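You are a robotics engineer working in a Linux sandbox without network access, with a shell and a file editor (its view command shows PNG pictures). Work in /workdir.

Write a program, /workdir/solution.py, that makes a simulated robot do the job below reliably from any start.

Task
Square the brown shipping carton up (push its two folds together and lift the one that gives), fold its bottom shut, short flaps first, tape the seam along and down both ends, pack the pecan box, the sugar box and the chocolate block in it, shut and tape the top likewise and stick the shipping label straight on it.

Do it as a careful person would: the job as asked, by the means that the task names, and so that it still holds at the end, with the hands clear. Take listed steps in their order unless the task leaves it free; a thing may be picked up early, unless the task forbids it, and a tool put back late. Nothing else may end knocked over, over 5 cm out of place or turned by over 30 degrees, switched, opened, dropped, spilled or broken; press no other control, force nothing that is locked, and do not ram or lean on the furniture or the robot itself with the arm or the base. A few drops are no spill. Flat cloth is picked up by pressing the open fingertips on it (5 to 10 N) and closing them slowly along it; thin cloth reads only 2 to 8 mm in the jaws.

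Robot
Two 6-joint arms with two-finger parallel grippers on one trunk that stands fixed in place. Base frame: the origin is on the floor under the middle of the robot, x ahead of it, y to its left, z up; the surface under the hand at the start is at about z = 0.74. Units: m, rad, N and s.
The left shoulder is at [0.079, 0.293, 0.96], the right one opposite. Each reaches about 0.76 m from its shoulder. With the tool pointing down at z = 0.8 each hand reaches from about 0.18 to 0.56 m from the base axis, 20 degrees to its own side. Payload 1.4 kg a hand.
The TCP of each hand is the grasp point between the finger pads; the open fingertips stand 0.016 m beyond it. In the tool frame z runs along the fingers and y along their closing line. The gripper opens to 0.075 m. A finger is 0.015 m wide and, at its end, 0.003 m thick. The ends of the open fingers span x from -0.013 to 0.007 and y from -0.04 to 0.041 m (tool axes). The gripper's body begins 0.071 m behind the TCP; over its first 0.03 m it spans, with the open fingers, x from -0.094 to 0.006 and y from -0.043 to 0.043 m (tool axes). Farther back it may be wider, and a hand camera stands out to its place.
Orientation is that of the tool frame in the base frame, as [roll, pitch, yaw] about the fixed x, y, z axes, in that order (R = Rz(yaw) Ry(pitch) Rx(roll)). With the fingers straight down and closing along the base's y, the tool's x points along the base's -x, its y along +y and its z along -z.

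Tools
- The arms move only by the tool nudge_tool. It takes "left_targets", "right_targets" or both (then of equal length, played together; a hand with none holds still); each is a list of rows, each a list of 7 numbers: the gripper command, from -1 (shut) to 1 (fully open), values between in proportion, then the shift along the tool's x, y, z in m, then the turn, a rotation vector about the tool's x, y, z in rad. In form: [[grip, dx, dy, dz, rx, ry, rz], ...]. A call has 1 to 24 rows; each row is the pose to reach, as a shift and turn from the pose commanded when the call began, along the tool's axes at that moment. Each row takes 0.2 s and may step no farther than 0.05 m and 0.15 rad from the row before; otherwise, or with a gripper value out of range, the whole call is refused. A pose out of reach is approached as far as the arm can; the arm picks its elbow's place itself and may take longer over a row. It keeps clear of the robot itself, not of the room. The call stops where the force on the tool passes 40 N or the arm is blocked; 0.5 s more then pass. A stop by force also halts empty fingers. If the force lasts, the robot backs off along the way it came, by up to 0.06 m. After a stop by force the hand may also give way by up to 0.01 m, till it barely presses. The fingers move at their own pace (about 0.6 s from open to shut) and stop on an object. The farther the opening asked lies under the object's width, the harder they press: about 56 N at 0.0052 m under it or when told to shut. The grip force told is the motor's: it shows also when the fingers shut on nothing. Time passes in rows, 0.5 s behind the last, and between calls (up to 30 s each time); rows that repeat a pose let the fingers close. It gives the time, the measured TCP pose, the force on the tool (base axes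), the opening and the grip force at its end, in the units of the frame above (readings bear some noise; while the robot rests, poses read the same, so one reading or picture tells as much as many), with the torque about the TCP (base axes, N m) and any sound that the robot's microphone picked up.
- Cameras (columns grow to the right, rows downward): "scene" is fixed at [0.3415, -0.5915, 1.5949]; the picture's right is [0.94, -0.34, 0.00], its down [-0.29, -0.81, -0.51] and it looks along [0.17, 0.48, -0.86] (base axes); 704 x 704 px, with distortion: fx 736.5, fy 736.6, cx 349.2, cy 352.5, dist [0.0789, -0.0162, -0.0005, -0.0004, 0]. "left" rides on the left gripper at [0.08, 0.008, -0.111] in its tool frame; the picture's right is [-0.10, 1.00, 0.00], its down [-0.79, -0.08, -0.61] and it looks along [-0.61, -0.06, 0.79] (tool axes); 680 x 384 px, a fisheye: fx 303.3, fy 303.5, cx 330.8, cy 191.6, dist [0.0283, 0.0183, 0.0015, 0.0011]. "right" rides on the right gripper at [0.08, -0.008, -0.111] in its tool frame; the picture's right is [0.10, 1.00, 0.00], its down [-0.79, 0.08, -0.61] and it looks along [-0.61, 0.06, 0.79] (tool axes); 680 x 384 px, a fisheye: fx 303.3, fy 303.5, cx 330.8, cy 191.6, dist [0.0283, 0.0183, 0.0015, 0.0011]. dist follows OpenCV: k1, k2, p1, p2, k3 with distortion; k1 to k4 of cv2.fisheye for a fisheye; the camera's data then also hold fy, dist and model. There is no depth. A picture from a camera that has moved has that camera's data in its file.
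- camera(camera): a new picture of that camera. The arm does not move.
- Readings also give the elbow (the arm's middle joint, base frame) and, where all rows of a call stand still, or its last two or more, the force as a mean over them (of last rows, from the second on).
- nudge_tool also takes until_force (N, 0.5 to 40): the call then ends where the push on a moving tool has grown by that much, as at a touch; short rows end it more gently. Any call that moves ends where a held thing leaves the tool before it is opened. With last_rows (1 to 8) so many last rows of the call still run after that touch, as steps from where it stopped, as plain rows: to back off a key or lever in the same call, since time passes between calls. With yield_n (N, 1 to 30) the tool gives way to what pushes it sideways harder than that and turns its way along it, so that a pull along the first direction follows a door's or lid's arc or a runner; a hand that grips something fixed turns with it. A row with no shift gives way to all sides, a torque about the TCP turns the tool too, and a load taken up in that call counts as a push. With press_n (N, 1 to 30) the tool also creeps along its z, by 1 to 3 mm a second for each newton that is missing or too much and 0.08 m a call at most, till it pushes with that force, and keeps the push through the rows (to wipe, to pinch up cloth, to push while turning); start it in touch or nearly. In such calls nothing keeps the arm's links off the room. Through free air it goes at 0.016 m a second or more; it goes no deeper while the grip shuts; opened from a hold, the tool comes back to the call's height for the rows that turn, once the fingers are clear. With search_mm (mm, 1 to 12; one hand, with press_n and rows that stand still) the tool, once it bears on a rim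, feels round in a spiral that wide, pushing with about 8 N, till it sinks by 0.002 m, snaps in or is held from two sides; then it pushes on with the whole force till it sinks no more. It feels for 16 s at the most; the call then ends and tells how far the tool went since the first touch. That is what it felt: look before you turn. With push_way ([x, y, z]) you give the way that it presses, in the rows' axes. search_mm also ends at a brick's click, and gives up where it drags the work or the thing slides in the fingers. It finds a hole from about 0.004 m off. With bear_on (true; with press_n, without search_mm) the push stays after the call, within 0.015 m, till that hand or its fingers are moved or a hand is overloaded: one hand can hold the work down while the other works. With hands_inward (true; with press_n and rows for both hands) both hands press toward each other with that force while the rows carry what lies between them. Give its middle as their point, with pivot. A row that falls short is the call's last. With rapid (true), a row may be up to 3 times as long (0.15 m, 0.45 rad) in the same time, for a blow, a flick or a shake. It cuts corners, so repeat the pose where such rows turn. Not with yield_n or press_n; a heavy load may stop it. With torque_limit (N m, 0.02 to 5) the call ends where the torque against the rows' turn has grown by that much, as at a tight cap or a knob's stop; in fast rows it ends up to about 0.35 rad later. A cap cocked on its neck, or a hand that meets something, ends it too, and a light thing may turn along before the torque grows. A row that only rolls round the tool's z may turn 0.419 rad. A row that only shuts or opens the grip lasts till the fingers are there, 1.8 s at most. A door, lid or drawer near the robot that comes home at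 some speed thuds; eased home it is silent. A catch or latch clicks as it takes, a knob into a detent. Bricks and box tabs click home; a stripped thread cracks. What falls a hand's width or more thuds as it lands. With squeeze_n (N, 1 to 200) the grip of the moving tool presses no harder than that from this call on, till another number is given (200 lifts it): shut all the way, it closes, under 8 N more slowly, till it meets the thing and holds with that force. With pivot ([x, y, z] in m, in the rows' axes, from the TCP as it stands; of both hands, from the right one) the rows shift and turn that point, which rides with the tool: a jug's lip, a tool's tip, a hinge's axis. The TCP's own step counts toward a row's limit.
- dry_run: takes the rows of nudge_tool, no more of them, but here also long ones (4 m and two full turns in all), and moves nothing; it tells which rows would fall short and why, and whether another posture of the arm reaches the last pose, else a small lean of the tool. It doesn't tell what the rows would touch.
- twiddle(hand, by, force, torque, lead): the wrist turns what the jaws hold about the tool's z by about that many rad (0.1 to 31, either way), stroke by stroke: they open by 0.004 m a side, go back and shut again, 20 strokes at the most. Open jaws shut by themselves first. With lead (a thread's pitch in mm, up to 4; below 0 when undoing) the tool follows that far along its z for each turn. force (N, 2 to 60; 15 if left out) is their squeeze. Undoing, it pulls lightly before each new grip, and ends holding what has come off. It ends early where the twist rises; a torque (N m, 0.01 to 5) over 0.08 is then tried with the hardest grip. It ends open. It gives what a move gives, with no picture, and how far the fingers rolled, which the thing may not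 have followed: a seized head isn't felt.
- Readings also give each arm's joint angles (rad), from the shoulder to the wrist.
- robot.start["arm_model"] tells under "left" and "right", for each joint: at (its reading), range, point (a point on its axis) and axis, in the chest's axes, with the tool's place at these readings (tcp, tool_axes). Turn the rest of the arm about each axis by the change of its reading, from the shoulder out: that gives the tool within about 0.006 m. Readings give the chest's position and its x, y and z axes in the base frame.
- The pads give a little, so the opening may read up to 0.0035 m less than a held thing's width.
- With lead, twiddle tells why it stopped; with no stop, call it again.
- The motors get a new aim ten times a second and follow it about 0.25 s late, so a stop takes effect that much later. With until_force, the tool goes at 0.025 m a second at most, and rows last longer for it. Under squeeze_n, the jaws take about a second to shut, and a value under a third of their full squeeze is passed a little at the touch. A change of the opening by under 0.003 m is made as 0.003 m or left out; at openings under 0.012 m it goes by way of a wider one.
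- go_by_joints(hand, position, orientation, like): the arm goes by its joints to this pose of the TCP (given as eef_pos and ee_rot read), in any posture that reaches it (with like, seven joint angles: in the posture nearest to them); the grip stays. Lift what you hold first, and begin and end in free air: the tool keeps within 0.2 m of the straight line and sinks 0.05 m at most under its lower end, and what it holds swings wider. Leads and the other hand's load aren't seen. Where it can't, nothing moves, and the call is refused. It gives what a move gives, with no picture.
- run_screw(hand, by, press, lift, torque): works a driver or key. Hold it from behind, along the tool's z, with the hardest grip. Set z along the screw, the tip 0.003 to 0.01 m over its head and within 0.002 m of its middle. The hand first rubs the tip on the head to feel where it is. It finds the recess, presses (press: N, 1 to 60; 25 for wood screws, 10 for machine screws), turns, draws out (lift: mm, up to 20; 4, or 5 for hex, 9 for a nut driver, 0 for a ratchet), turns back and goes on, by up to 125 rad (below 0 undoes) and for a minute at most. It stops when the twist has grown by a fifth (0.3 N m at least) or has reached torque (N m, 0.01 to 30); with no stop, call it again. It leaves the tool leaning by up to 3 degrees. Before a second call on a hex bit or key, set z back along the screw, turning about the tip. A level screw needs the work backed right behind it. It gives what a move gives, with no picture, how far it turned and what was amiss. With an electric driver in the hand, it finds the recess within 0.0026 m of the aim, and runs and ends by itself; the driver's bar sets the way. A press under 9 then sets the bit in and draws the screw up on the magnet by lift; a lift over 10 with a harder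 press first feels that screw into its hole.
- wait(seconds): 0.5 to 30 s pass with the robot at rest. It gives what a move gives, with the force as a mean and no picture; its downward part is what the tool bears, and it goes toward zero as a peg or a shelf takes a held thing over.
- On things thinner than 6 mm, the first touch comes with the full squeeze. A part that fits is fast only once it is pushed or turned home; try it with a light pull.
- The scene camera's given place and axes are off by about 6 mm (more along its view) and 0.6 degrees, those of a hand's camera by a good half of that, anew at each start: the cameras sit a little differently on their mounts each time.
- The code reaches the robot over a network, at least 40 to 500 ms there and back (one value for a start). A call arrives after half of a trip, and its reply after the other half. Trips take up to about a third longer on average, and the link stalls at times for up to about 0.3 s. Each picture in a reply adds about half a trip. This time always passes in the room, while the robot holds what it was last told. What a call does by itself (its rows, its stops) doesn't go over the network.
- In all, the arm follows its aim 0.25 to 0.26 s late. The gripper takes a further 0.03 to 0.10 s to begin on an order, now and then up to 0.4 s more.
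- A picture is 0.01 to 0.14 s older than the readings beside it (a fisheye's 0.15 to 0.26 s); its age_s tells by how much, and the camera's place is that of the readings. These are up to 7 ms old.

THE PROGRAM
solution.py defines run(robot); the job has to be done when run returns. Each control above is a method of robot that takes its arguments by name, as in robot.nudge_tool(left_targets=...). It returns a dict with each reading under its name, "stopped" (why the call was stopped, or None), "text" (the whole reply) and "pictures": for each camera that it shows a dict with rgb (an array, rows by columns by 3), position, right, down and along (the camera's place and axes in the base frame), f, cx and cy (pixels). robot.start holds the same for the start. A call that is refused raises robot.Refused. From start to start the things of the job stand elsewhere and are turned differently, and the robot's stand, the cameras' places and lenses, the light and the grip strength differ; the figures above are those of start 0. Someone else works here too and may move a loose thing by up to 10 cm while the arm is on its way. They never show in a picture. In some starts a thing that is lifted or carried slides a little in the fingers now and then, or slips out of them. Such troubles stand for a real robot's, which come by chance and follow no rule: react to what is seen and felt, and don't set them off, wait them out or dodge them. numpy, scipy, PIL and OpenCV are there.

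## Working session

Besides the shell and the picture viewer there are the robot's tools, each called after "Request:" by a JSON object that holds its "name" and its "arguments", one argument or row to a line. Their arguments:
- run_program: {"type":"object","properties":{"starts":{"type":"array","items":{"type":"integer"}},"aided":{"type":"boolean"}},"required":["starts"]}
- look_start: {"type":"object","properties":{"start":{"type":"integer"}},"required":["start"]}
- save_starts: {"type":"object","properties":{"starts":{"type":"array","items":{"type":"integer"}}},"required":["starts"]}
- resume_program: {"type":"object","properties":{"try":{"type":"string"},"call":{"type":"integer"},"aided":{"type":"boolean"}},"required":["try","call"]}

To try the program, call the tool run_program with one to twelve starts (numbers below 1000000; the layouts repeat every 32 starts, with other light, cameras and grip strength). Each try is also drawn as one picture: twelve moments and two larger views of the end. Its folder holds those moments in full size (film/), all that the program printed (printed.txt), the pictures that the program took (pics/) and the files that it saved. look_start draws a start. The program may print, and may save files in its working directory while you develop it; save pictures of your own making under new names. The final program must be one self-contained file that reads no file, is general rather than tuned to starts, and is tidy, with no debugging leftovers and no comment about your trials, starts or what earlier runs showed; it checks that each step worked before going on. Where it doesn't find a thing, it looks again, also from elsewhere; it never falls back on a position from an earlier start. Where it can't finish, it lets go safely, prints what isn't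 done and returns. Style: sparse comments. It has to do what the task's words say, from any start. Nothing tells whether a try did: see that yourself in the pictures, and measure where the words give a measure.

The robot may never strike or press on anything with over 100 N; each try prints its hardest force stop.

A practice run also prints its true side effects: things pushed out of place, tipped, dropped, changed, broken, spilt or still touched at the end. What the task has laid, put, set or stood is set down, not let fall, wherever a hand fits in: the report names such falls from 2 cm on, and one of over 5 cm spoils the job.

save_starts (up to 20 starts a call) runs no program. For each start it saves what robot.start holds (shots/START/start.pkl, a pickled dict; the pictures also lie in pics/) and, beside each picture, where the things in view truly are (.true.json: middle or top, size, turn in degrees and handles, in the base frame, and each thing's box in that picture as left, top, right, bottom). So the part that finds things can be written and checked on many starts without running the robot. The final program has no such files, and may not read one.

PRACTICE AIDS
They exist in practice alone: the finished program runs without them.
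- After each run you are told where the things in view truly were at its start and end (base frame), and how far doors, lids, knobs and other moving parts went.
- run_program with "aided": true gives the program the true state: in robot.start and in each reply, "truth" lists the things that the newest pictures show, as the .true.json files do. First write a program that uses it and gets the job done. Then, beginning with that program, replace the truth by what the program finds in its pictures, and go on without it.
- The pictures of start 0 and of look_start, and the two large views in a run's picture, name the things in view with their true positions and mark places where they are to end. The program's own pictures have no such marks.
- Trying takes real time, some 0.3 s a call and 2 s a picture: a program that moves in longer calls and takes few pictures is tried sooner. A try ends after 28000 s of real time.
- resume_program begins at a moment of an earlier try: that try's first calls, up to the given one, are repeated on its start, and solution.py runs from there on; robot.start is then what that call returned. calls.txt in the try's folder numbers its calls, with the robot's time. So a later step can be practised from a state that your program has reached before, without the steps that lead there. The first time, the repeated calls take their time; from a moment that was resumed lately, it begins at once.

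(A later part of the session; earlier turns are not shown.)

```bash
cd /workdir; cat dev/kin.py dev/cam.py dev/mot.py
```

```text
import pickle, time
import numpy as np
import cv2
from scipy.spatial.transform import Rotation as Rot
np.set_printoptions(precision=4, suppress=True, linewidth=200)

X, Y, Z = np.eye(3)
rad, deg = np.radians, np.degrees
def vec(*a): return np.array(a, float)
def rpy(r): return Rot.from_euler('xyz', r).as_matrix()
def to_rpy(R): return Rot.from_matrix(R).as_euler('xyz')
def rotv(v): return Rot.from_rotvec(np.asarray(v, float)).as_matrix()
def logr(R): return Rot.from_matrix(R).as_rotvec()
def unit(v):
    v = np.asarray(v, float); return v / np.linalg.norm(v)
def frame(z, x):
    z = unit(z); x = np.asarray(x, float); x = unit(x - z * (x @ z))
    return np.column_stack([x, np.cross(z, x), z])
def Rz(d): return rotv(Z * rad(d))
def Ry(d): return rotv(Y * rad(d))
def Rx(d): return rotv(X * rad(d))
DOWN = frame([0, 0, -1], [-1, 0, 0])
SIDE = {'left': 1, 'right': -1}
LO = vec(-2.583, -1.536, 0.035, -1.536, 0.035, -2.059)
HI = vec(3.019, 2.059, 3.054, 1.536, 3.107, 2.059)

def ik(h, p, R):
    """Joint angles for a tool pose, and the least distance to a joint limit (below 0: out of reach)."""
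    s = SIDE[h]
    w = p - 0.1663 * R[:, 2] - 0.044 * R[:, 0] - vec(0.06, 0.3 * s, 0.96)
    az = np.arctan2(w[1], w[0])
    e, n = vec(np.cos(az), np.sin(az), 0), vec(-np.sin(az), np.cos(az), 0)
    z = R[:, 2]
    pitch = np.arctan2(z @ e, z[2]) % (2 * np.pi)
    q5 = np.arccos(np.clip(-s * (z @ n), -1, 1))
    a = w @ e - 0.02 - 0.074 * np.sin(pitch)
    b = w[2] - 0.074 * np.cos(pitch)
    l1, l2, off = 0.264, np.hypot(0.06, 0.245), np.arctan2(0.06, 0.245)
    c = (a * a + b * b - l1 * l1 - l2 * l2) / (2 * l1 * l2)
    bend = np.arccos(np.clip(c, -1, 1))
    q2 = np.arctan2(a, b) - np.arctan2(l2 * np.sin(bend), l1 + l2 * np.cos(bend))
    q3 = bend + off
    q4 = pitch - q2 - q3
    x0 = np.cos(pitch) * e - np.sin(pitch) * Z
    q6 = -s * np.arctan2(R[:, 0] @ np.cross(z, x0), R[:, 0] @ x0)
    q = vec(-s * az, q2, q3, q4, q5, q6)
    margin = min((q - LO).min(), (HI - q).min(), bend - 0.15 if c < 1 else (1 - c) * 3 - 0.15)
    return q, margin

def links(h, q):
    s = SIDE[h]; az = -s * q[0]
    e = vec(np.cos(az), np.sin(az), 0)
    d = lambda t: np.sin(t) * e + np.cos(t) * Z
    sh = vec(0.06, 0.3 * s, 0.96) + 0.02 * e
    el = sh + 0.264 * d(q[1])
    j4 = el + 0.245 * d(q[1] + q[2]) - 0.06 * d(q[1] + q[2] + np.pi / 2)
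    return sh, el, j4, j4 + 0.074 * d(q[1] + q[2] + q[3])

STIFF = vec(80, 80, 80, 40, 10, 10)

def fk(h, q):
    s = SIDE[h]
    R = rotv(Z * -s * q[0]) @ rotv(Y * (q[1] + q[2] + q[3])) @ rotv(X * s * (np.pi / 2 - q[4])) @ rotv(Z * -s * q[5])
    return links(h, q)[3] + 0.1663 * R[:, 2] + 0.044 * R[:, 0], R

def axes(h, q):
    s = SIDE[h]
    sh, el, j4, w = links(h, q)
    A = rotv(Z * -s * q[0]); B = A @ rotv(Y * (q[1] + q[2] + q[3]))
    z = B @ rotv(X * s * (np.pi / 2 - q[4])) @ Z
    return np.array([vec(0.06, 0.3 * s, 0.96), sh, el, j4, w, w]), np.array([-s * Z, A @ Y, A @ Y, A @ Y, -s * B @ X, -s * z])

def torques(h, q, point, force):
    P, A = axes(h, q)
    return np.einsum('ij,ij->i', A, np.cross(point - P, force))

def loaded(h, p, R, *loads):
    """The pose to command so that the soft arm rests at (p, R) while it exerts these (point, force) loads."""
    q = ik(h, p, R)[0]
    return fk(h, q + sum(torques(h, q, a, f) for a, f in loads) / STIFF)

class Cam:
    def __init__(self, pic):
        self.rgb = np.asarray(pic['rgb']) if 'rgb' in pic else None
        self.p = np.array(pic['position'], float)
        u, _, v = np.linalg.svd(np.column_stack([pic['right'], pic['down'], pic['along']]))
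        self.R = u @ v
        self.f = vec(pic['f'], pic.get('fy', pic['f']))
        self.c = vec(pic['cx'], pic['cy'])
        self.k = np.array(pic.get('dist', [0] * 5), float)
        self.fisheye = pic.get('model') == 'fisheye'

    def project(self, P):
        q = (np.asarray(P, float) - self.p) @ self.R
        k = self.k
        if self.fisheye:
            r = np.maximum(np.hypot(q[..., 0], q[..., 1]), 1e-9)
            t = np.arctan2(r, q[..., 2]); t2 = t * t
            uv = q[..., :2] * (t * (1 + t2 * (k[0] + t2 * (k[1] + t2 * (k[2] + t2 * k[3])))) / r)[..., None]
        else:
            x, y = np.moveaxis(np.clip(q[..., :2] / np.maximum(q[..., 2:], 1e-3), -1.2, 1.2), -1, 0)
            r2 = x * x + y * y
            g = 1 + r2 * (k[0] + r2 * (k[1] + r2 * k[4]))
            uv = np.stack([x * g + 2 * k[2] * x * y + k[3] * (r2 + 2 * x * x), y * g + k[2] * (r2 + 2 * y * y) + 2 * k[3] * x * y], -1)
        return uv * self.f + self.c

    def rays(self, uv):
        m = (np.asarray(uv, float) - self.c) / self.f
        k = self.k
        if self.fisheye:
            r = np.maximum(np.linalg.norm(m, axis=-1), 1e-9); t = r.copy()
            for _ in range(12):
                t2 = t * t
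                t = r / (1 + t2 * (k[0] + t2 * (k[1] + t2 * (k[2] + t2 * k[3]))))
            d = np.concatenate([m * (np.sin(t) / r)[..., None], np.cos(t)[..., None]], -1)
        else:
            K = np.array([[self.f[0], 0, self.c[0]], [0, self.f[1], self.c[1]], [0, 0, 1]])
            n = cv2.undistortPoints(np.asarray(uv, float).reshape(-1, 1, 2), K, k).reshape(m.shape)
            d = np.concatenate([n, np.ones_like(n[..., :1])], -1)
            d /= np.linalg.norm(d, axis=-1, keepdims=True)
        return d @ self.R.T

    def hit(self, uv, z):
        d = self.rays(uv)
        return self.p + d * ((z - self.p[2]) / np.minimum(d[..., 2:], -1e-6))

    def flat(self, origin, ex, ey, nx, ny, img=None):
        """The picture resampled on a plane: pixel (column i, row j) is origin + i ex + j ey."""
        P = origin + np.arange(nx)[None, :, None] * ex + np.arange(ny)[:, None, None] * ey
        uv = self.project(P).astype(np.float32)
        return cv2.remap(self.rgb if img is None else img, uv[..., 0], uv[..., 1], cv2.INTER_LINEAR)

LOG = []

class Bot:
    def __init__(self, robot):
        self.robot = robot
        self.r = robot.start
        self.cmd = {h: self.pose(h) for h in SIDE}
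        self.grip = {h: float(np.clip(self.r[h + '_width'] / 0.0375 - 1, -1, 1)) for h in SIDE}
        for h in SIDE:
            if self.r[h + '_gripper_force'] > 5: self.grip[h] = -1.0
        self.truth = {}
        self.n = 0
        self.note(robot.start)

    def note(self, r):
        for t in r.get('truth') or []:
            self.truth[t['name'].replace('brown shipping carton', 'c')] = t

    def pose(self, h):
        return np.array(self.r[h + '_eef_pos']), rpy(self.r[h + '_ee_rot'])

    def force(self, h):
        return np.array(self.r.get(h + '_mean force', self.r[h + '_contact_force']))

    def show(self, tag, hands=SIDE):
        s = '#%d %s t=%.0f' % (self.n, tag, self.r['time'])
        for h in hands:
            p, R = self.pose(h)
            s += ' | %s p%s e%s a%s F%s w%.4f' % (h[0], np.round(p, 3), np.round((p - self.cmd[h][0]) * 1000).astype(int), np.round(deg(logr(R @ self.cmd[h][1].T)), 1), np.round(self.force(h), 0), self.r[h + '_width'])
        if self.r.get('stopped'): s += ' STOP ' + str(self.r['stopped'])
        for k in self.r:
            if 'sound' in k or 'hear' in k: s += ' %s:%s' % (k, self.r[k])
        print(s)

    def look(self, cam):
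        r = self.robot.camera(camera=cam); self.n += 1
        self.note(r)
        return r['pictures'][cam]

    def wait(self, s):
        self.r = self.robot.wait(seconds=s); self.n += 1

    def jump(self, h, p, R):
        self.r = self.robot.go_by_joints(hand=h, position=[float(v) for v in p], orientation=[float(v) for v in to_rpy(R)])
        self.n += 1
        self.cmd[h] = (np.array(p, float), R)

    def move(self, left=None, right=None, step=0.03, turn=0.12, hold=0, grip=None, **kw):
        """Runs through the poses (place, axes[, grip]) given for each hand; False if the robot stopped on the way."""
        ways = {h: (w if isinstance(w, list) else [w]) for h, w in (('left', left), ('right', right)) if w is not None}
        self.grip.update(grip or {})
        rows = {h: [] for h in ways}
        at = {h: (*self.cmd[h], self.grip[h]) for h in ways}
        for i in range(max(map(len, ways.values()))):
            to = {h: (*w[min(i, len(w) - 1)], at[h][2])[:3] for h, w in ways.items()}
            spin = {h: logr(to[h][1] @ at[h][1].T) for h in ways}
            n = max(1, *(int(np.ceil(max(np.linalg.norm(to[h][0] - at[h][0]) / step, np.linalg.norm(spin[h]) / turn) - 1e-6)) for h in ways))
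            for h in ways:
                (p, R, g), (p1, _, g1) = at[h], to[h]
                rows[h] += [(p + (p1 - p) * t, rotv(spin[h] * t) @ R, g + (g1 - g) * t) for t in np.arange(1, n + 1) / n]
            at = to
        for h in ways:
            rows[h] += [rows[h][-1]] * hold
            worst = min((ik(h, *r[:2]) for r in rows[h]), key=lambda a: a[1])
            if worst[1] < 0: print('   limit', h, round(worst[1], 3), worst[0])
        total = len(next(iter(rows.values())))
        calls = -(-total // 24)
        for c in range(calls):
            part = {h: rows[h][c * total // calls:(c + 1) * total // calls] for h in ways}
            args = {}
            for h in ways:
                p0, R0 = self.cmd[h]
                args[h + '_targets'] = [[float(np.clip(g, -1, 1)), *map(float, R0.T @ (p - p0)), *map(float, logr(R0.T @ R))] for p, R, g in part[h]]
            self.r = self.robot.nudge_tool(**args, **kw); self.n += 1
            LOG.append(({h: part[h][-1] if h in part else self.cmd[h] for h in SIDE}, {k: v for k, v in self.r.items() if k not in ('pictures', 'truth', 'text')}))
            for h in ways:
                self.cmd[h] = self.pose(h) if self.r['stopped'] else part[h][-1][:2]
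                self.grip[h] = part[h][-1][2]
            if self.r['stopped']: return False
        return True

    def go(self, h, *poses, grip=None, **kw):
        return self.move(**{h: list(poses)}, grip=None if grip is None else {h: grip}, **kw)

    def by(self, h, d, **kw):
        return self.go(h, (self.cmd[h][0] + np.asarray(d, float), self.cmd[h][1]), **kw)

    def jaws(self, h, g, **kw):
        return self.go(h, self.cmd[h], grip=g, **kw)

def opening(w): return w / 0.0375 - 1

def tell(b, *cams):
    b.truth = {}
    for c in cams: b.look(c)
    T = b.truth
    s = ' '.join('%s=%.1f' % (''.join(w[0] for w in n.split()[1:]), t['now']) for n, t in T.items() if 'now' in t)
    for n in ('c', 'c inside'):
        if n in T: s += ' %s %s y%s t%s' % (n, T[n].get('centre', T[n].get('top')), T[n]['yaw'], T[n].get('tilt'))
    print('   T:', s)
```

```bash
cd /workdir; cat dev/plan.py dev/aid.py dev/mk.py dev/fake.py
```

```text
TABLE = 0.74

def box(centre, size, R=np.eye(3)):
    return np.asarray(centre, float), np.asarray(R, float), np.asarray(size, float) / 2

def distance(b, P):
    d = np.abs((P - b[0]) @ b[1]) - b[2]
    return np.linalg.norm(np.maximum(d, 0), axis=-1) + np.minimum(d.max(-1), 0)

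def balls(a, b, n, r, r2=None):
    return np.column_stack([np.linspace(a, b, n), np.linspace(r, r if r2 is None else r2, n)])

def hand_balls(width):
    """The gripper as balls (x, y, z, radius) in the tool frame."""
    parts = [balls([-0.044, 0, -0.11], [-0.044, 0, -0.15], 3, 0.03), balls([0, 0, -0.118], [0.08, 0, -0.115], 6, 0.01, 0.019)]
    for s in (-1, 1):
        y = s * width / 2
        parts += [balls([x0, y + s * 0.002, 0.012], [x1, y + s * 0.012, -0.052], 7, 0.005, 0.013)
                  for x0, x1 in ((0.002, -0.005), (-0.004, -0.044), (-0.008, -0.083))]
    parts += [balls([-0.081, y, -0.086], [-0.007, y, -0.086], 5, 0.017) for y in (-0.029, 0, 0.029)]
    return np.vstack(parts)

def arm_balls(h, q, hand):
    p, R = fk(h, q)
    sh, el, j4, w = links(h, q)
    top = unit(np.cross(axes(h, q)[1][1], w - j4))
    rest = [balls(sh, el, 5, 0.05), balls(el, j4, 8, 0.05, 0.04), balls(j4, w, 2, 0.04), balls(w - 0.03 * top, w - 0.065 * top, 2, 0.037)]
    return np.vstack([np.column_stack([p + hand[:, :3] @ R.T, hand[:, 3]]), *rest])

TRUNK = [box([0, 0, 0.5], [0.12, 0.12, 1.0]), box([0, 0, 0.96], [0.09, 0.4, 0.1])]

def clearance(B, boxes, other=None):
    gap = min((distance(b, B[:, :3]) - B[:, 3]).min() for b in boxes)
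    if other is not None:
        gap = min(gap, (np.linalg.norm(B[:, None, :3] - other[None, :, :3], axis=-1) - B[:, None, 3] - other[None, :, 3]).min())
    return gap

def find_way(q0, q1, room, want=0.03):
    """Joint angles to pass from q0 to q1 so that room(q) stays over want, or over what the ends have."""
    weight = vec(0.45, 0.45, 0.35, 0.25, 0.2, 0.1)
    span = lambda a, b: np.linalg.norm((a - b) * weight)
    ends = [(q, room(q) - 0.003) for q in (q0, q1)]
    def ok(q):
        return room(q) > min(want, *(r + 0.15 * span(q, e) for e, r in ends))
    def free(a, b):
        n = int(span(a, b) / 0.015) + 1
        return all(ok(a + (b - a) * k / n) for k in sorted(range(1, n + 1), key=lambda k: -(k & -k)))
    if free(q0, q1): return [q1]
    rng = np.random.default_rng(0)
    trees = [[(q0, None)], [(q1, None)]]
    def trace(t, i): return [] if i is None else trace(t, t[i][1]) + [t[i][0]]
    for k in range(1500):
        a, b = trees[k % 2], trees[1 - k % 2]
        aim = np.clip(q0 + (q1 - q0) * rng.random() + rng.normal(size=6) * 0.45, LO + 0.15, HI - 0.15)
        i = min(range(len(a)), key=lambda i: span(a[i][0], aim))
        q = a[i][0] + (aim - a[i][0]) * min(1, rng.choice([0.04, 0.15]) / span(a[i][0], aim))
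        if q[2] < 0.45 or not free(a[i][0], q): continue
        a.append((q, i))
        j = min(range(len(b)), key=lambda j: span(b[j][0], q))
        if free(q, b[j][0]):
            way = trace(a, len(a) - 1) + trace(b, j)[::-1]
            way = way[::-1] if k % 2 else way
            short, i = [], 0
            while i < len(way) - 1:
                i = next(j for j in range(len(way) - 1, i, -1) if j == i + 1 or free(way[i], way[j]))
                short.append(way[i])
            return short

class Mover(Bot):
    def __init__(self, robot):
        super().__init__(robot)
        self.world = {'table': box([0.75, 0, TABLE - 0.05], [1.2, 2.0, 0.1])}
        self.held = {h: np.zeros((0, 4)) for h in SIDE}

    def shape(self, h, width=None):
        return np.vstack([hand_balls(self.r[h + '_width'] if width is None else width), self.held[h]])

    def room(self, h, skip=(), width=None, alone=False):
        """A function of the joint angles: how far this arm stays from everything else."""
        o = 'left' if h == 'right' else 'right'
        other = None if alone else arm_balls(o, ik(o, *self.pose(o))[0], self.shape(o))
        hand = self.shape(h, width)
        boxes = [b for n, b in self.world.items() if not n.startswith(skip)]
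        def gap(q):
            B = arm_balls(h, q, hand)
            return min(clearance(B, boxes, other), clearance(B[:len(hand)], TRUNK))
        return gap

    def travel(self, h, p, R, want=0.03, step=0.04, turn=0.14):
        q0, (q1, margin) = ik(h, *self.cmd[h])[0], ik(h, p, R)
        if margin < 0: raise RuntimeError('the %s hand cannot reach %s' % (h, p.round(2)))
        room = self.room(h)
        way = find_way(q0, q1, room, want) or find_way(q0, q1, room, want / 3)
        if way is None: raise RuntimeError('no free way for the %s hand' % h)
        poses, last = [], self.cmd[h]
        for a, b in zip([q0] + way, way):
            fine = [fk(h, q) for q in np.linspace(a, b, int(np.abs(b - a).max() / 0.01) + 2)]
            for pose, ahead in zip(fine, fine[1:] + [None]):
                if ahead is None or np.linalg.norm(ahead[0] - last[0]) > step or np.linalg.norm(logr(ahead[1] @ last[1].T)) > turn:
                    poses.append(pose); last = pose
        return self.go(h, *poses, step=0.049, turn=0.149)

import base64, sys
OUT = []
def say(*a):
    s = ' '.join(str(np.round(x, 3)) if isinstance(x, (np.ndarray, float)) else str(x) for x in a)
    OUT.append(s); print(s)

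def true_carton(b, *cams):
    """(centre, axes a w h, wall angle, flap angles) from the aids."""
    b.truth = {}
    for c in cams or ('scene', 'left', 'right'):
        b.look(c)
        T = b.truth
        walls = [n for n in T if n.endswith('wall')]
        if walls and any('flap' in n for n in T) and not cams: break
    if not walls: return None
    h = -unit(T[walls[0]]['axis'])
    a = None
    for n, t in T.items():
        if 'flap' not in n: continue
        s = n.split(); ax = np.array(t['axis']) * (1 if s[2] == 'top' else -1)
        if s[1] in ('front', 'back'): a = ax * (1 if s[1] == 'back' else -1); break
        a = np.cross(ax * (1 if s[1] == 'left' else -1), h) * -1
    a = unit(a - h * (a @ h)); w = np.cross(h, a)
    th = T[walls[0]]['now'] if 'back' not in walls[0] else 180 - T[walls[0]]['now']
    s = -np.cos(rad(th)) * a + np.sin(rad(th)) * w
    off = {'left': 0.11175 * a, 'right': -0.11175 * a, 'back': 0.08175 * s}
    c = np.mean([np.array(T[n]['centre']) - off[n.split()[1]] for n in walls], 0)
    flaps = {''.join(x[0] for x in n.split()[1:3]): round(t['now']) for n, t in sorted(T.items()) if 'flap' in n}
    return c, np.column_stack([a, w, h]), th, flaps

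def report(b, tag, *cams):
    k = true_carton(b, *cams)
    if k is None: say(tag, 'not seen'); return
    c, K, th, fl = b.last_k = k
    say(tag, 'c', c, 'a', K[:, 0].round(2), 'h', K[:, 2].round(2), 'th', round(th), ' '.join('%s%d' % x for x in fl.items() if abs(x[1]) > 1))
    return k

def state(b, tag):
    s = '#%d %s' % (b.n, tag)
    for h in SIDE:
        p, R = b.pose(h)
        s += ' %s%s F%s w%.3f' % (h[0], (p + 0.016 * R[:, 2]).round(3), b.force(h).round(), b.r[h + '_width'])
    say(s + (' STOP ' + b.r['stopped'][:90] if b.r.get('stopped') else ''))

def checkpoint(job, name):
    d = {k: v for k, v in job.__dict__.items() if k not in ('robot', 'r')}
    pickle.dump(d, open('ck_%s.pkl' % name, 'wb'))
    say('CK', name, 'call', job.n)

def harness(job, body):
    if STATE: job.__dict__.update(pickle.loads(base64.b64decode(STATE)))
    try: body(job)
    except Exception:
        import traceback; say(traceback.format_exc()[-700:])
    pickle.dump(LOG, open('log.pkl', 'wb'))
    print(' ' * 3000 + '\n' + '\n'.join(OUT[-40:]))

def true_world(b, start):
    for n, t in start.items():
        if n in ('pecan box', 'sugar box', 'chocolate block', 'label feeder', 'red tape gun'):
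            b.world[n] = box(t['centre'], t['size'], Rz(t['yaw']))

def carton_boxes(b, c, K, lo=0.1355, hi=0.1355):
    b.world['carton'] = box(c + K[:, 2] * (hi - lo) / 2, [0.227, 0.167, lo + hi], K)

def check(b, h, poses, tag='', skip=('carton',), width=None):
    room = b.room(h, skip, width)
    r = [(room(ik(h, *p)[0]), ik(h, *p)[1]) for p in poses]
    say('  chk', tag, h, 'room %.3f margin %.2f' % (min(x[0] for x in r), min(x[1] for x in r)))
import sys,glob,base64,pickle
# usage: mk.py [run:checkpoint] files...
a=sys.argv[1:]; st=''
if ':' in a[0]:
    run,ck=a.pop(0).split(':'); d=glob.glob(f'/workdir/runs/{run}*')[0]
    raw=open(f'{d}/ck_{ck}.pkl','rb').read(); st=base64.b64encode(raw).decode()
s=''.join(open(f'/workdir/dev/{f}.py').read() for f in ['kin','cam','mot','plan','aid']+a)+f'\nSTATE={st!r}\n'
open('/workdir/solution.py','w').write(s); compile(s,'s','exec')
# kinematic dry run of solution.py: fake.py [cx cy cz yaw_of_a updown]
import sys,os,io,contextlib
os.makedirs('/tmp/fake',exist_ok=True); os.chdir('/tmp/fake')
G={}; exec(compile(open('/workdir/solution.py').read(),'/workdir/solution.py','exec'),G); globals().update({k:v for k,v in G.items() if not k.startswith('__')})
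st=pickle.loads(base64.b64decode(STATE)) if STATE else {'cmd':{h:(vec(0.33,0.16*SIDE[h],0.956),DOWN) for h in SIDE},'grip':{h:1 for h in SIDE}}
class Fake:
    class Refused(Exception): pass
    def __init__(s):
        s.p=dict(st['cmd']); s.g=dict(st['grip']); s.t=0; s.start=s.read()
    def read(s):
        r={'time':s.t,'stopped':None,'text':'','pictures':{}}
        for h in SIDE:
            r.update({h+'_eef_pos':s.p[h][0],h+'_ee_rot':to_rpy(s.p[h][1]),h+'_contact_force':np.zeros(3),h+'_torque':np.zeros(3),h+'_width':(s.g[h]+1)*0.0375,h+'_gripper_force':0,h+'_joint angles':ik(h,*s.p[h])[0]})
        return r
    def nudge_tool(s,left_targets=None,right_targets=None,**kw):
        for h,rows in (('left',left_targets),('right',right_targets)):
            if rows is None: continue
            A=np.array([[0]*7]+rows); assert len(rows)<=24
            assert np.linalg.norm(np.diff(A[:,1:4],axis=0),axis=1).max()<=0.05
            p,R=s.p[h]; s.p[h]=(p+R@A[-1,1:4],R@rotv(A[-1,4:])); s.g[h]=A[-1,0]; n=len(rows)
        s.t+=0.2*n+0.7
        return s.read()
    def wait(s,seconds): s.t+=seconds; return s.read()
    def go_by_joints(s,hand,position,orientation): s.p[hand]=(vec(*position),rpy(orientation)); return s.read()
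    def camera(s,camera): return {'pictures':{camera:None}}
if len(sys.argv)>1:
    a=list(map(float,sys.argv[1:])); A=Rz(a[3])@X; H=Z*a[4]
    k=(vec(*a[:3]),np.column_stack([A,np.cross(H,A),H]),90,{})
else: k=st.get('last_k')
G['true_carton']=lambda b,*c:k
G['report']=lambda b,tag,*c:k
G['state']=lambda *a:None
G["gun_truth"]=lambda b:None
f=io.StringIO()
with contextlib.redirect_stdout(f): G['run'](Fake())
print(f.getvalue().split(' '*3000)[0])
```

```bash
cd /workdir; cat dev/box.py dev/e14.py
```

```text
import itertools
LENGTH, WIDTH, HEIGHT, FLAP, CARD = 0.22, 0.16, 0.111, 0.08, 0.0035
TIP = vec(0, 0, 0.016)
HEEL = vec(-0.013, 0, 0.016)

def touch(h, point, R, force=(0, 0, 0), at=TIP):
    """The command that brings the tool's point `at` to `point`, pushing with `force`."""
    return loaded(h, point - R @ at, R, (point, np.asarray(force, float)))

class Carton:
    """A squared carton. u runs along the seam to the left, v across it away from the robot."""
    def __init__(self, centre, yaw):
        self.c, self.yaw = np.array(centre, float), yaw
        self.R = Rz(yaw)
        self.v, self.u = self.R[:, 0], self.R[:, 1]
        self.top = self.c[2] + HEIGHT / 2
        self.angles = {'left': 0, 'right': 0, 'near': 0, 'far': 0}

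    def at(self, v, u, z):
        return vec(self.c[0], self.c[1], self.top + z) + v * self.v + u * self.u

    def flap(self, name, angle):
        """Hinge middle, direction from the hinge to the free edge, and outward normal."""
        out, reach, z = {'left': (self.u, LENGTH / 2, -CARD), 'right': (-self.u, LENGTH / 2, -CARD),
                         'far': (self.v, WIDTH / 2, 0), 'near': (-self.v, WIDTH / 2, 0)}[name]
        c, s = np.cos(rad(angle)), np.sin(rad(angle))
        return self.at(0, 0, z) + reach * out, c * Z - s * out, c * out + s * Z

    def plates(self):
        boxes = {}
        for name, angle in self.angles.items():
            hinge, d, n = self.flap(name, angle)
            wide = WIDTH if name in SIDE else LENGTH
            boxes['carton flap ' + name] = box(hinge + d * FLAP / 2, [FLAP, wide, CARD], frame(n, d))
            n = self.flap(name, 0)[2]
            boxes['carton wall ' + name] = box(vec(hinge[0], hinge[1], (hinge[2] + TABLE) / 2), [hinge[2] - TABLE, wide, CARD], frame(n, Z))
        return boxes

def seen(b, tag):
    c, K, th, fl = report(b, tag)
    a = K[:, 0] * np.sign(K[1, 0])
    return Carton(c, deg(np.arctan2(a[1], a[0])) - 90)

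def model(b, k):
    b.world = {n: x for n, x in b.world.items() if not n.startswith('carton')}
    b.world.update(k.plates())

def gaps(b, h, poses, skip=(), width=0.0, tag=''):
    """Least clearance by obstacle, for checking a plan."""
    hand = b.shape(h, width); out = {}
    for pose in poses:
        q, m = ik(h, *pose[:2]); out['margin'] = min(out.get('margin', 9), m)
        B = arm_balls(h, q, hand)
        for n, x in b.world.items():
            if not n.startswith(skip): out[n] = min(out.get(n, 9), clearance(B, [x]))
    print('  gaps', tag, h, {n.replace('carton ', ''): round(float(g), 3) for n, g in out.items() if g < 0.02 or n == 'margin'})

def pinch(k, name, angle, along, lean, roll, depth=0.025, back=0):
    """A pose of the jaws across a flap; lean turns the fingers in the flap's plane."""
    hinge, d, n = k.flap(name, angle)
    side = k.u if name in ('near', 'far') else k.v
    z = -d * np.cos(rad(lean)) + side * np.sin(rad(lean))
    return hinge + (FLAP - depth) * d + along * side - back * z, np.column_stack([np.cross(roll * n, z), roll * n, z])

def margin(h, poses):
    return min(ik(h, *pose[:2])[1] for pose in poses)

def swivel(b, k, centre, yaw):
    steps = [Carton([*(k.c[:2] + (vec(*centre) - k.c[:2]) * t), k.c[2]], k.yaw + (yaw - k.yaw) * t) for t in np.linspace(0, 1, 5)]
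    def plan(h, name, along, lean, flex, roll):
        way = [pinch(s, name, flex, along, lean, roll) for s in steps]
        way = [pinch(k, name, flex, along, lean, roll, back=0.06), *way, pinch(steps[-1], name, flex, along, lean, roll, back=0.06)]
        return min(0.4, margin(h, way)) - abs(flex) * 0.005 - abs(along) - abs(lean) * 0.001, h, way, (name, along, lean, flex, roll)
    m, h, way, o = max((plan(*o) for o in itertools.product(SIDE, ('near', 'far'), (-0.05, 0, 0.05), (-40, -20, 0, 20, 40), (0, -12), (1, -1))), key=lambda r: r[0])
    b.jaws(h, 0.5); b.travel(h, *way[0]); b.go(h, way[1], step=0.015); b.jaws(h, -1)
    say(m, h, o); b.go(h, *way[2:-1], step=0.015, turn=0.1); state(b, 'swung'); report(b, 'swung'); b.jaws(h, 0.5); report(b, 'opened'); b.go(h, way[-1])

def leaning(k, h, pitch, lean):
    """Tool axes with the jaws closing across the seam and the hand leaning out over its own end."""
    s, Q = SIDE[h], k.R @ Ry(-pitch)
    z, y = Q @ vec(0, -s * np.sin(rad(lean)), -np.cos(rad(lean))), s * Q @ X
    return np.column_stack([np.cross(y, z), y, z])

def fork(k, h, angle, force=0, off=0, pitch=15, gap=0.075, pull=0, out=0):
    hinge, d, n = k.flap(h, angle)
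    s = SIDE[h]
    point = hinge + 0.048 * d + (0.002 + off) * n + 0.045 * k.v + s * out * k.u
    finger = vec(np.interp(angle, [45, 70], [-0.005, 0.005]), -s * gap / 2, 0.016)
    R = leaning(k, h, pitch, 36)
    edge = k.flap('far', 0)[0] + 0.07 * Z + s * 0.09 * k.u
    return (*loaded(h, point - R @ finger, R, (point, -force * n), (edge, -pull * s * R[:, 1])), opening(gap))

def two_tips(k, h, angle, force=0, off=0):
    hinge, d, n = k.flap(h, angle)
    R = leaning(k, h, np.interp(angle, [25, 90], [18, 8]), np.interp(angle, [25, 90], [50, 40]))
    return touch(h, hinge + 0.052 * d + (0.002 + off) * n, R, -force * n, vec(np.interp(angle, [10, 50], [-0.013, 0.007]), 0, 0.016))

def poke(k, h, angle, force=0, off=0, v=-0.02):
    s = SIDE[h]; hinge, d, n = k.flap(h, angle)
    R = k.R @ Ry(-15) @ Rx(-s * np.interp(angle, [30, 100], [35, 22])) @ DOWN
    return touch(h, hinge + 0.055 * d + (0.004 + off) * n + v * k.v, R, -force * n)

def tuck(k, h, angle, force=0, off=0):
    hinge, d, n = k.flap(h, angle)
    return touch(h, hinge + 0.043 * d + (0.002 + off) * n + 0.01 * k.v, leaning(k, h, 8, np.interp(angle, [50, 135], [38, 25])), -force * n, vec(0.007, 0, 0.016))

def shove(k, h, angle, force=0, off=0, u=0, tilt=None, r=0.055):
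    """Shut fingers on this hand's long flap, with the seam running toward the robot."""
    s = SIDE[h]; hinge, d, n = k.flap('far' if h == 'left' else 'near', angle)
    R = k.R @ Rz(-90) @ Rx(-s * (np.interp(angle, [30, 90], [45, 30]) if tilt is None else tilt)) @ Ry(-20) @ DOWN
    return touch(h, hinge + r * d + (0.004 + off) * n + u * k.u, R, -force * n)

def span(k, u, force, v=0, z=0.002):
    return touch('left', k.at(v, u, z), k.R @ Rz(-90) @ Ry(-35) @ DOWN, -force * Z, vec(0.007, 0, 0.016))

ROLLER = vec(0.1415, -0.051, 0)
GUN_WEIGHT, GUN_MIDDLE = 4.5, vec(0.02, 0, 0)

def gun_grip(flipped, lean, along):
    """The tool's pose in the gun's frame."""
    return vec(along, -0.017, 0.001), frame(vec(np.sin(rad(lean)), 0, -np.cos(rad(lean))), X if flipped else -X)

def gun_tool(g, G, grip, force=(0, 0, 0), weight=GUN_WEIGHT):
    return loaded('right', g + G @ grip[0], G @ grip[1], (g + G @ ROLLER, np.asarray(force, float)), (g + G @ GUN_MIDDLE, weight * Z))

def gun_at(k, roller, beta):
    x = -k.u * np.cos(rad(beta)) - Z * np.sin(rad(beta))
    G = frame(-k.v, x)
    return roller - G @ ROLLER, G

def gun_balls(grip):
    B = np.vstack([balls([-0.145, -0.017, 0], [-0.03, -0.017, 0], 7, 0.02), balls([0.08, -0.02, 0], ROLLER, 3, 0.028),
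                   [[0.037 + 0.03 * np.cos(a), 0.0086 + 0.03 * np.sin(a), 0, 0.029] for a in np.arange(8) * np.pi / 4]])
    return np.column_stack([(B[:, :3] - grip[0]) @ grip[1], B[:, 3]])
def gun_truth(b):
    for c in ('right','scene'):
        b.truth={}; b.look(c); t=b.truth.get('red tape gun')
        if t: say('gun',t['centre'],t['yaw'],t['tilt']); return vec(*t['centre']),Rz(t['yaw'])
def body(b):
    k=seen(b,'start'); k.angles.update(left=75,right=95); model(b,k)
    def both(f,*ways,**kw): return b.move(**{h:[f(k,h,**w) for w in ways] for h in SIDE},**kw)
    D=dict
    both(tuck,D(angle=70),D(angle=90,force=3),D(angle=115,force=5),step=0.015)
    a=125
    for i in range(6):
        b.move(left=tuck(k,'left',a,6),right=tuck(k,'right',118,5)); r=report(b,'tuck%d'%a); e=134-r[3].get('lb',134)
        if e<1.5: break
        a+=min(0.6*e,8)
    b.wait(30); report(b,'end')
    both(tuck,D(angle=110),D(angle=80),D(angle=50,off=0.03),step=0.015); k=seen(b,'tucked'); k.angles.update(left=80,right=90); model(b,k); checkpoint(b,'tucked')
    swivel(b,k,(0.45,0.0),68)
    k=seen(b,'turned'); k.angles.update(left=75,right=95); model(b,k); checkpoint(b,'turned')
    for h in SIDE:
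        gaps(b,h,[shove(k,h,a) for a in (0,45,90)],('carton flap',),0.0)
        b.jaws(h,-1); b.travel(h,*shove(k,h,0,off=0.03))
    for w in (D(angle=10,force=4),D(angle=20,force=8),D(angle=45,force=8),D(angle=70,force=6),D(angle=90,force=8)):
        both(shove,w,step=0.015); state(b,w['angle']); r=report(b,'  ')
        if w['angle']==45 and r[3].get('bb',90)<20: return
    k=seen(b,'shut'); k.angles.update(left=90,right=90,near=90,far=90); model(b,k)
    b.move(right=shove(k,'right',90,8,u=-0.07,tilt=45,r=0.045),left=span(k,0.03,8,0.03),step=0.008); state(b,'aside'); report(b,'aside')
    b.go('left',(*span(k,0.03,8,0.03),-0.7),(*span(k,0.03,8,0.0),1),span(k,0.03,14),step=0.005); state(b,'span')
    p,R=b.cmd['right']; b.go('right',(p-0.06*R[:,2]+0.04*Z,R)); k=seen(b,'held'); k.angles.update(left=90,right=90,near=90,far=90); model(b,k); b.k=k.__dict__
    checkpoint(b,'held')
    g,G=vec(0.489,-0.316,0.769),Rz(10)
    n=gun_grip(False,20,-0.065); p,R=gun_tool(g,G,n,weight=0)
    b.jaws('right',0.5); b.travel('right',p-0.07*R[:,2],R); b.go('right',(p,R),step=0.015); b.jaws('right',-1); state(b,'gun')
    del b.world['gun']
    roll=g+G@vec(0.037,0.009,0)
    way=[(roll-Rz(y)@vec(0.037,0.009,0)+0.008*Z,Rz(y)) for y in np.linspace(10,75,5)]
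    b.go('right',*[gun_tool(*w,n) for w in way],step=0.015); state(b,'swung'); gun_truth(b)
    g,G=way[-1][0]-0.008*Z,way[-1][1]; b.go('right',gun_tool(g,G,n,weight=0)); b.jaws('right',0.5)
    p,R=b.cmd['right']; b.go('right',(p-0.07*R[:,2],R))
    if 'Fake' not in str(b.robot): g,G=gun_truth(b)
    b.world['gun']=box(g,[0.307,0.125,0.058],G)
    f=gun_grip(True,10,-0.05); p,R=gun_tool(g,G,f,weight=0); say('flipped',ik('right',p,R)[1])
    b.travel('right',p-0.07*R[:,2],R); b.go('right',(p,R),step=0.015); b.jaws('right',-1); state(b,'gun'); b.look('right')
    b.go('right',gun_tool(g+0.1*Z,G,f),step=0.015); state(b,'lifted'); gun_truth(b)
    b.wait(2); state(b,'mean')
    del b.world['gun']; b.held['right']=gun_balls(f)
    checkpoint(b,'gun')
def run(robot): harness(Mover(robot),body)
```

```bash
cd /workdir; cat dev/e7.py dev/e10.py dev/e13.py dev/off.py dev/mont.py; cat dev/e11.py | head -50
```

```text
def hinge(b,*cams):
    for c in cams:
        tell(b,c)
        w=[x['now'] if 'back' not in n else 180-x['now'] for n,x in b.truth.items() if 'wall' in n]
        if w: return w[0]
def run(robot):
    b = Bot(robot)
    cx, yl = 0.42, 0.21
    corr={h:np.zeros(3) for h in SIDE}
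    def P(h,p,tilt,F=(0,0,0)):
        R=Rx(-SIDE[h]*tilt)@Ry(-20)@DOWN
        return loaded(h,p+corr[h]-0.016*R[:,2],R,(p,vec(*F)))
    def tipof(h):
        p,R=b.pose(h); return p+0.016*R[:,2]
    b.move(left=[P('left',vec(cx,yl+0.022,z),7) for z in (0.86,0.736)], right=[P('right',vec(cx,yl-0.392,z),7) for z in (0.86,0.742)], grip={'left':-1,'right':-1})
    b.move(left=P('left',vec(cx,yl+0.010,0.738),7,(0,-3,-2)),right=P('right',vec(cx,yl-0.376,0.745),7,(0,3,0)),step=0.008)
    out=[]
    def AC(a):
        ya=yl-0.16*(1-np.cos(rad(min(a,90))))*np.clip((a-10)/20,0,1)
        return vec(cx,ya,0.7435),vec(cx,ya-0.22-0.16*np.cos(rad(a)),0.7435+0.16*np.sin(rad(a)))
    def poses(F,a):
        A,C=AC(a)
        d=unit(A-C)
        tl=np.interp(a,[20,55,105],[7,15,57]); tr=np.interp(a,[20,90],[7,-15])
        up=np.clip((a-20)/15,0,1)
        return P('left',A+vec(0,0.010-0.006*up,-0.0055+0.008*up),tl,-F*d[1]*Y+Z*(-2*(1-up)-F*d[2]*up*0.7)-2*up*Y),P('right',C+vec(0,0.004,-0.008)+vec(0,-0.008,0)*np.clip((a-20)/70,0,1),tr,F*d)
    def note(tag):
        b.show(tag)
        t=hinge(b,'right','scene')
        c=b.truth.get('c',{})
        out.append('%s th%s L%s R%s f%s%s %s y%s t%s'%(tag,t,tipof('left').round(3),tipof('right').round(3),b.force('left')[1:].round(),b.force('right')[1:].round(),c.get('centre'),c.get('yaw'),c.get('tilt')))
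        return t
    def step(F,a):
        l,r=poses(F,a)
        if not b.move(left=l,right=r,step=0.015): b.show('stop'); print('\n'.join(out)); raise SystemExit
        for h in SIDE: corr[h][0]-=0.4*(tipof(h)[0]-cx)
    for F in (10,16,20,24,26,28,30):
        step(F,11)
        if F>20 and note('F%d'%F)>6: break
    for F,a in ((26,14),(23,18),(20,24),(18,30),(16,38),(15,46),(14,55),(13,65),(12,75),(11,85),(10,95),(9,105)):
        step(F,a)
        if a>30:
            e=tipof('left')[1]-AC(a)[0][1]-0.005
            corr['left'][1]-=0.5*e
        if a in (30,46,65,85,105): note('a%d'%a)
    def over(a,F=10):
        A,C=AC(a)
        phi=np.interp(a,[105,135],[22,5])
        return P('right',C+vec(0,-0.006,-0.006),-20,F*vec(0,np.sin(rad(phi)),-np.cos(rad(phi))))
    b.go('right',over(110,11),step=0.015)
    p,R=b.pose('left'); b.go('left',(p-0.1*R[:,2],R),(vec(0.42,0.32,0.93),Ry(-20)@DOWN)); note('alone')
    for top,hold in ((135,0),(135,10),(155,0)):
        b.go('right',*[over(a) for a in np.linspace(110,top,4)],step=0.015)
        if hold: b.wait(hold)
        note('over%d'%top)
        b.go('right',*[over(a,F) for a,F in ((110,5),(90,0),(75,-1),(60,-2))],step=0.015); note(' back')
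        b.go('right',*[over(a,F) for a,F in ((75,0),(90,4),(105,11))],step=0.015)
    b.go('right',*[over(a,F) for a,F in ((90,0),(75,-1),(60,-2))],step=0.015); note(' back')
    print(' '*1200+'\n'+'\n'.join(out))
def tip_pose(h,p,R,F=(0,0,0)):
    return loaded(h,p-0.016*R[:,2],R,(p,np.asarray(F,float)))
def flapgrip(K,c,psi,flex,along=0,back=0):
    a,w,h=K.T
    hinge=c+0.082*w-0.0555*h+along*a
    hf=np.cos(rad(flex))*h-np.sin(rad(flex))*w
    z=np.cos(rad(psi))*hf+np.sin(rad(psi))*a
    y=-unit(np.cross(hf,a))
    return hinge-0.058*hf-back*z, np.column_stack([np.cross(y,z),y,z])
def body(b):
    for n,c,sz,y in (('pecan',[0.436,0.316,0.762],[0.115,0.055,0.045],87),('sugar',[0.275,-0.273,0.762],[0.1,0.052,0.044],75),('choc',[0.29,0.36,0.753],[0.085,0.05,0.026],-92),('feeder',[0.53,0.31,0.777],[0.12,0.146,0.075],-90),('gun',[0.489,-0.316,0.769],[0.307,0.125,0.058],10),('leaflet',[0.78,0.02,0.87],[0.19,0.42,0.265],0)):
        b.world[n]=box(c,sz,Rz(y))
    c,K,th,_=report(b,'start'); carton_boxes(b,c,K)
    p,R=flapgrip(K,c,35,15); p[2]=c[2]+0.082
    b.jaws('right',1)
    b.travel('right',p-0.07*R[:,2],R)
    b.go('right',(p,R),step=0.015); b.jaws('right',-1); state(b,'grip'); report(b,'grip')
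    ways=[]
    for phi in np.linspace(15,99,8):
        yaw=np.interp(phi,[50,99],[0,-30])
        z=0.76+0.083*abs(np.cos(rad(phi-9)))+0.1355*np.sin(rad(phi-9))
        ways.append(flapgrip(Rz(yaw)@rotv(K[:,0]*rad(phi-9))@K,vec(c[0],c[1],z),35,9))
    b.go('right',*ways[:4]); report(b,'mid')
    b.go('right',*ways[4:]); state(b,'hang'); report(b,'hang')
    K1=Rz(-30)@rotv(K[:,0]*np.pi/2)@K; c1=vec(c[0],c[1],0.874)
    b.go('right',flapgrip(K1,c1,35,0),step=0.01); report(b,'down')
    K1=Rz(30)@K1
    b.go('right',flapgrip(K1,c1,35,-15),step=0.01); report(b,'yawed')
    b.jaws('right',1); p,R=b.cmd['right']; b.go('right',(p-0.07*R[:,2],R))
    c,K,th,_=report(b,'free')
    carton_boxes(b,c,K); checkpoint(b,'stood')
    a=K[:,0]; yaw=deg(np.arctan2(a[1],a[0]))-90
    def P(h,phi,off=0,F=0,r=0.055):
        s=SIDE[h]; f=rad(phi)
        d=np.cos(f)*Z-s*np.sin(f)*a; n=s*np.cos(f)*a+np.sin(f)*Z
        tip=c+s*0.11*a+0.052*Z+r*d+(0.0035+off)*n+Rz(yaw)@vec(-0.02,0,0)
        R=Rz(yaw)@Ry(-15)@Rx(-s*np.interp(phi,[0,90],[35,5]))@DOWN
        return loaded(h,tip+s*0.039*R[:,1]-0.016*R[:,2],R,(tip,-n*F))
    def both(*ways,**kw): return b.move(**{h:[P(h,*w) for w in ways] for h in SIDE},**kw)
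    for h in SIDE:
        b.travel(h,*P(h,0,0.04)); check(b,h,[P(h,f) for f in (0,45,90,135)])
    both((0,0.03),grip={'left':1,'right':1}); state(b,'near')
    both((0,),(20,0,2),(45,0,4),step=0.015); state(b,'45'); report(b,'45')
    both((70,0,4),(90,0,3),step=0.015); state(b,'90'); report(b,'90')
    both((90,0.05),step=0.015); report(b,'off')
    both((90,0,2),(110,0,2),(135,0,2),step=0.015); state(b,'135'); report(b,'135')
    both((110,),(90,0.0),(90,0.05),step=0.015); report(b,'off')
    b.wait(10); report(b,'off10')
    checkpoint(b,'short')
def run(robot): harness(Mover(robot),body)
def body(b):
    k=seen(b,'start'); model(b,k)
    def both(f,*ways,**kw): return b.move(**{h:[f(k,h,**w) for w in ways] for h in SIDE},**kw)
    D=dict
    for h in SIDE:
        gaps(b,h,[poke(k,h,a) for a in (0,45,95)],('carton flap left','carton flap right'),0.0)
        gaps(b,h,[tuck(k,h,a) for a in (50,95,135)],('carton flap left','carton flap right'),0.0)
        b.jaws(h,-1); b.travel(h,*poke(k,h,0,off=0.03))
    for w in (D(angle=5,force=1),D(angle=10,force=2),D(angle=20,force=3),D(angle=35,force=4),D(angle=65,force=4),D(angle=95,force=4)):
        both(poke,w,step=0.015); state(b,w['angle']); r=report(b,'  ')
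        if w['angle']==10: b.wait(5); r=report(b,'  wait')
        if r[2]<70: return
    both(poke,D(angle=70),D(angle=45,off=0.01),D(angle=20,off=0.04))
    k=seen(b,'pre'); k.angles.update(left=50,right=50); model(b,k); checkpoint(b,'pre')
    for h in SIDE: b.travel(h,*tuck(k,h,45,off=0.035))
    both(tuck,D(angle=50),D(angle=90,force=4),D(angle=115,force=5),D(angle=138,force=6),step=0.015); state(b,'135'); report(b,'135')
    b.wait(10)
    both(tuck,D(angle=110),D(angle=80),D(angle=50,off=0.03),step=0.015); k=seen(b,'tucked'); k.angles.update(left=70,right=70); model(b,k); checkpoint(b,'tucked')
def run(robot): harness(Mover(robot),body)
import json,glob,os
from PIL import Image
for f in ['kin','cam']: exec(open(f'/workdir/dev/{f}.py').read())
def rundir(run): return sorted(glob.glob('/workdir/runs/*'))[-1] if run=='last' else glob.glob(f'/workdir/runs/{run}*')[0]
def load(path):
    d=json.load(open(path+'.json')); d['rgb']=np.array(Image.open(path+'.png').convert('RGB')); return Cam(d)
def pic(run,name): return load(f'{rundir(run)}/pics/{name}')
def truth(i):
    T={}
    for c in ['scene','left','right']:
        for t in json.load(open(f'/workdir/shots/{i}/pics/000_{c}.true.json'))['things']: T[t['name'].replace('brown shipping carton','c')]=t
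    return T
def save(ims,cols=1,path='/tmp/a.png'):
    h=max(i.shape[0] for i in ims); w=max(i.shape[1] for i in ims)
    W=np.zeros((h*-(-len(ims)//cols),w*cols,3),np.uint8)
    for k,i in enumerate(ims):
        if i.ndim==2: i=np.dstack([i]*3)
        W[k//cols*h:k//cols*h+i.shape[0],k%cols*w:k%cols*w+i.shape[1]]=i
    Image.fromarray(W).save(path)
import sys,glob,os
from PIL import Image, ImageDraw
# usage: mont.py run cols width pattern...   (pattern: glob within pics/, optional @x0,y0,x1,y1 crop)
run=sys.argv[1]; cols=int(sys.argv[2]); w=int(sys.argv[3])
d=sorted(glob.glob('/workdir/runs/*'))[-1] if run=='last' else glob.glob(f'/workdir/runs/{run}*')[0]
ims=[]
for pat in sys.argv[4:]:
    crop=None
    if '@' in pat: pat,c=pat.split('@'); crop=tuple(map(int,c.split(',')))
    fs=sorted(glob.glob(f'{d}/{pat}' if '/' in pat else f'{d}/pics/{pat}.png'))
    for f in fs:
        if os.path.basename(f).startswith('000') and '000' not in pat: continue
        im=Image.open(f).convert('RGB')
        if crop: im=im.crop(crop)
        im=im.resize((w,int(w*im.height/im.width)),Image.LANCZOS)
        ImageDraw.Draw(im).text((3,3),os.path.basename(f)[:-4],fill=(255,255,0)); ims.append(im)
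rows=[ims[i:i+cols] for i in range(0,len(ims),cols)]
W=Image.new('RGB',(w*cols,sum(max(i.height for i in r) for r in rows))); y=0
for r in rows:
    for k,i in enumerate(r): W.paste(i,(k*w,y))
    y+=max(i.height for i in r)
W.save('/tmp/a.png'); print(d,W.size,len(ims))
import itertools
def tip_pose(h,p,R,F=(0,0,0)):
    return loaded(h,p-0.016*R[:,2],R,(p,np.asarray(F,float)))
def flap_pinch(c,axis,top,side,along,psi,flex,sg):
    a=Rz(axis)@X; n=side*np.cross(Z,a)
    hinge=vec(c[0],c[1],top)+0.082*n+along*a
    down=-np.cos(rad(flex))*Z+np.sin(rad(flex))*n
    z=np.cos(rad(psi))*down+np.sin(rad(psi))*a
    y=sg*unit(np.cross(down,a))
    return hinge-0.058*down, np.column_stack([np.cross(y,z),y,z])
def swivel(b,c0,ax0,c1,ax1,top):
    best=(-9,)
    for h,side,along,psi,flex,sg in itertools.product(SIDE,(1,-1),(-0.05,0,0.05),(-40,-20,0,20,40),(0,12),(1,-1)):
        way=[flap_pinch(c0+(c1-c0)*t,ax0+(ax1-ax0)*t,top,side,along,psi,flex,sg) for t in np.linspace(0,1,5)]
        p,R=way[0]; q,Q=way[-1]
        m=min(0.4,*(ik(h,*w)[1] for w in way+[(p-0.06*R[:,2],R),(q-0.06*Q[:,2],Q)]))-flex*0.005-abs(along)-abs(psi)*0.001
        if m>best[0]: best=(m,h,way,(side,along,psi,flex,sg))
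    m,h,way,o=best; say('swivel',m,h,o)
    p,R=way[0]
    b.jaws(h,1); b.travel(h,p-0.06*R[:,2],R); b.go(h,(p,R),step=0.015); b.jaws(h,-1)
    b.go(h,*way[1:],step=0.015,turn=0.1); b.jaws(h,1)
    p,R=way[-1]; b.go(h,(p-0.06*R[:,2],R))
def body(b):
    for h in SIDE: b.travel(h,vec(0.33,0.3*SIDE[h],1.0),Ry(-20)@DOWN)
    c,K,th,_=report(b,'start'); carton_boxes(b,c,K)
    swivel(b,c,deg(np.arctan2(K[1,0],K[0,0])),vec(0.43,0,0),170,0.9315)
    c,K,th,_=report(b,'turned'); carton_boxes(b,c,K)
    checkpoint(b,'turned')
    u=K[:,0]; yaw=deg(np.arctan2(-u[1],-u[0])); w=Rz(yaw)@Y
    def P(h,phi,off=0,F=0,r=0.05):
        s=SIDE[h]; f=rad(phi)
        d=np.cos(f)*Z-s*np.sin(f)*w; n=s*np.cos(f)*w+np.sin(f)*Z
        tip=c+s*0.08*w+0.0555*Z+r*d+(0.005+off)*n
        R=Rz(yaw)@Ry(-15)@Rx(-s*np.interp(phi,[0,90],[45,30]))@DOWN
        return tip_pose(h,tip,R,-n*F)
    def both(*ways,**kw): return b.move(**{h:[P(h,*w) for w in ways] for h in SIDE},**kw)
    for h in SIDE: b.jaws(h,-1); b.travel(h,*P(h,0,0.04))
    both((0,),(10,0,2),(20,0,4),step=0.015); state(b,'20'); report(b,'20')
    both((45,0,7),step=0.015); state(b,'45'); report(b,'45')
    both((70,0,7),(90,0,7),step=0.015); state(b,'90'); report(b,'90')
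    checkpoint(b,'long')
def run(robot): harness(Mover(robot),body)
```

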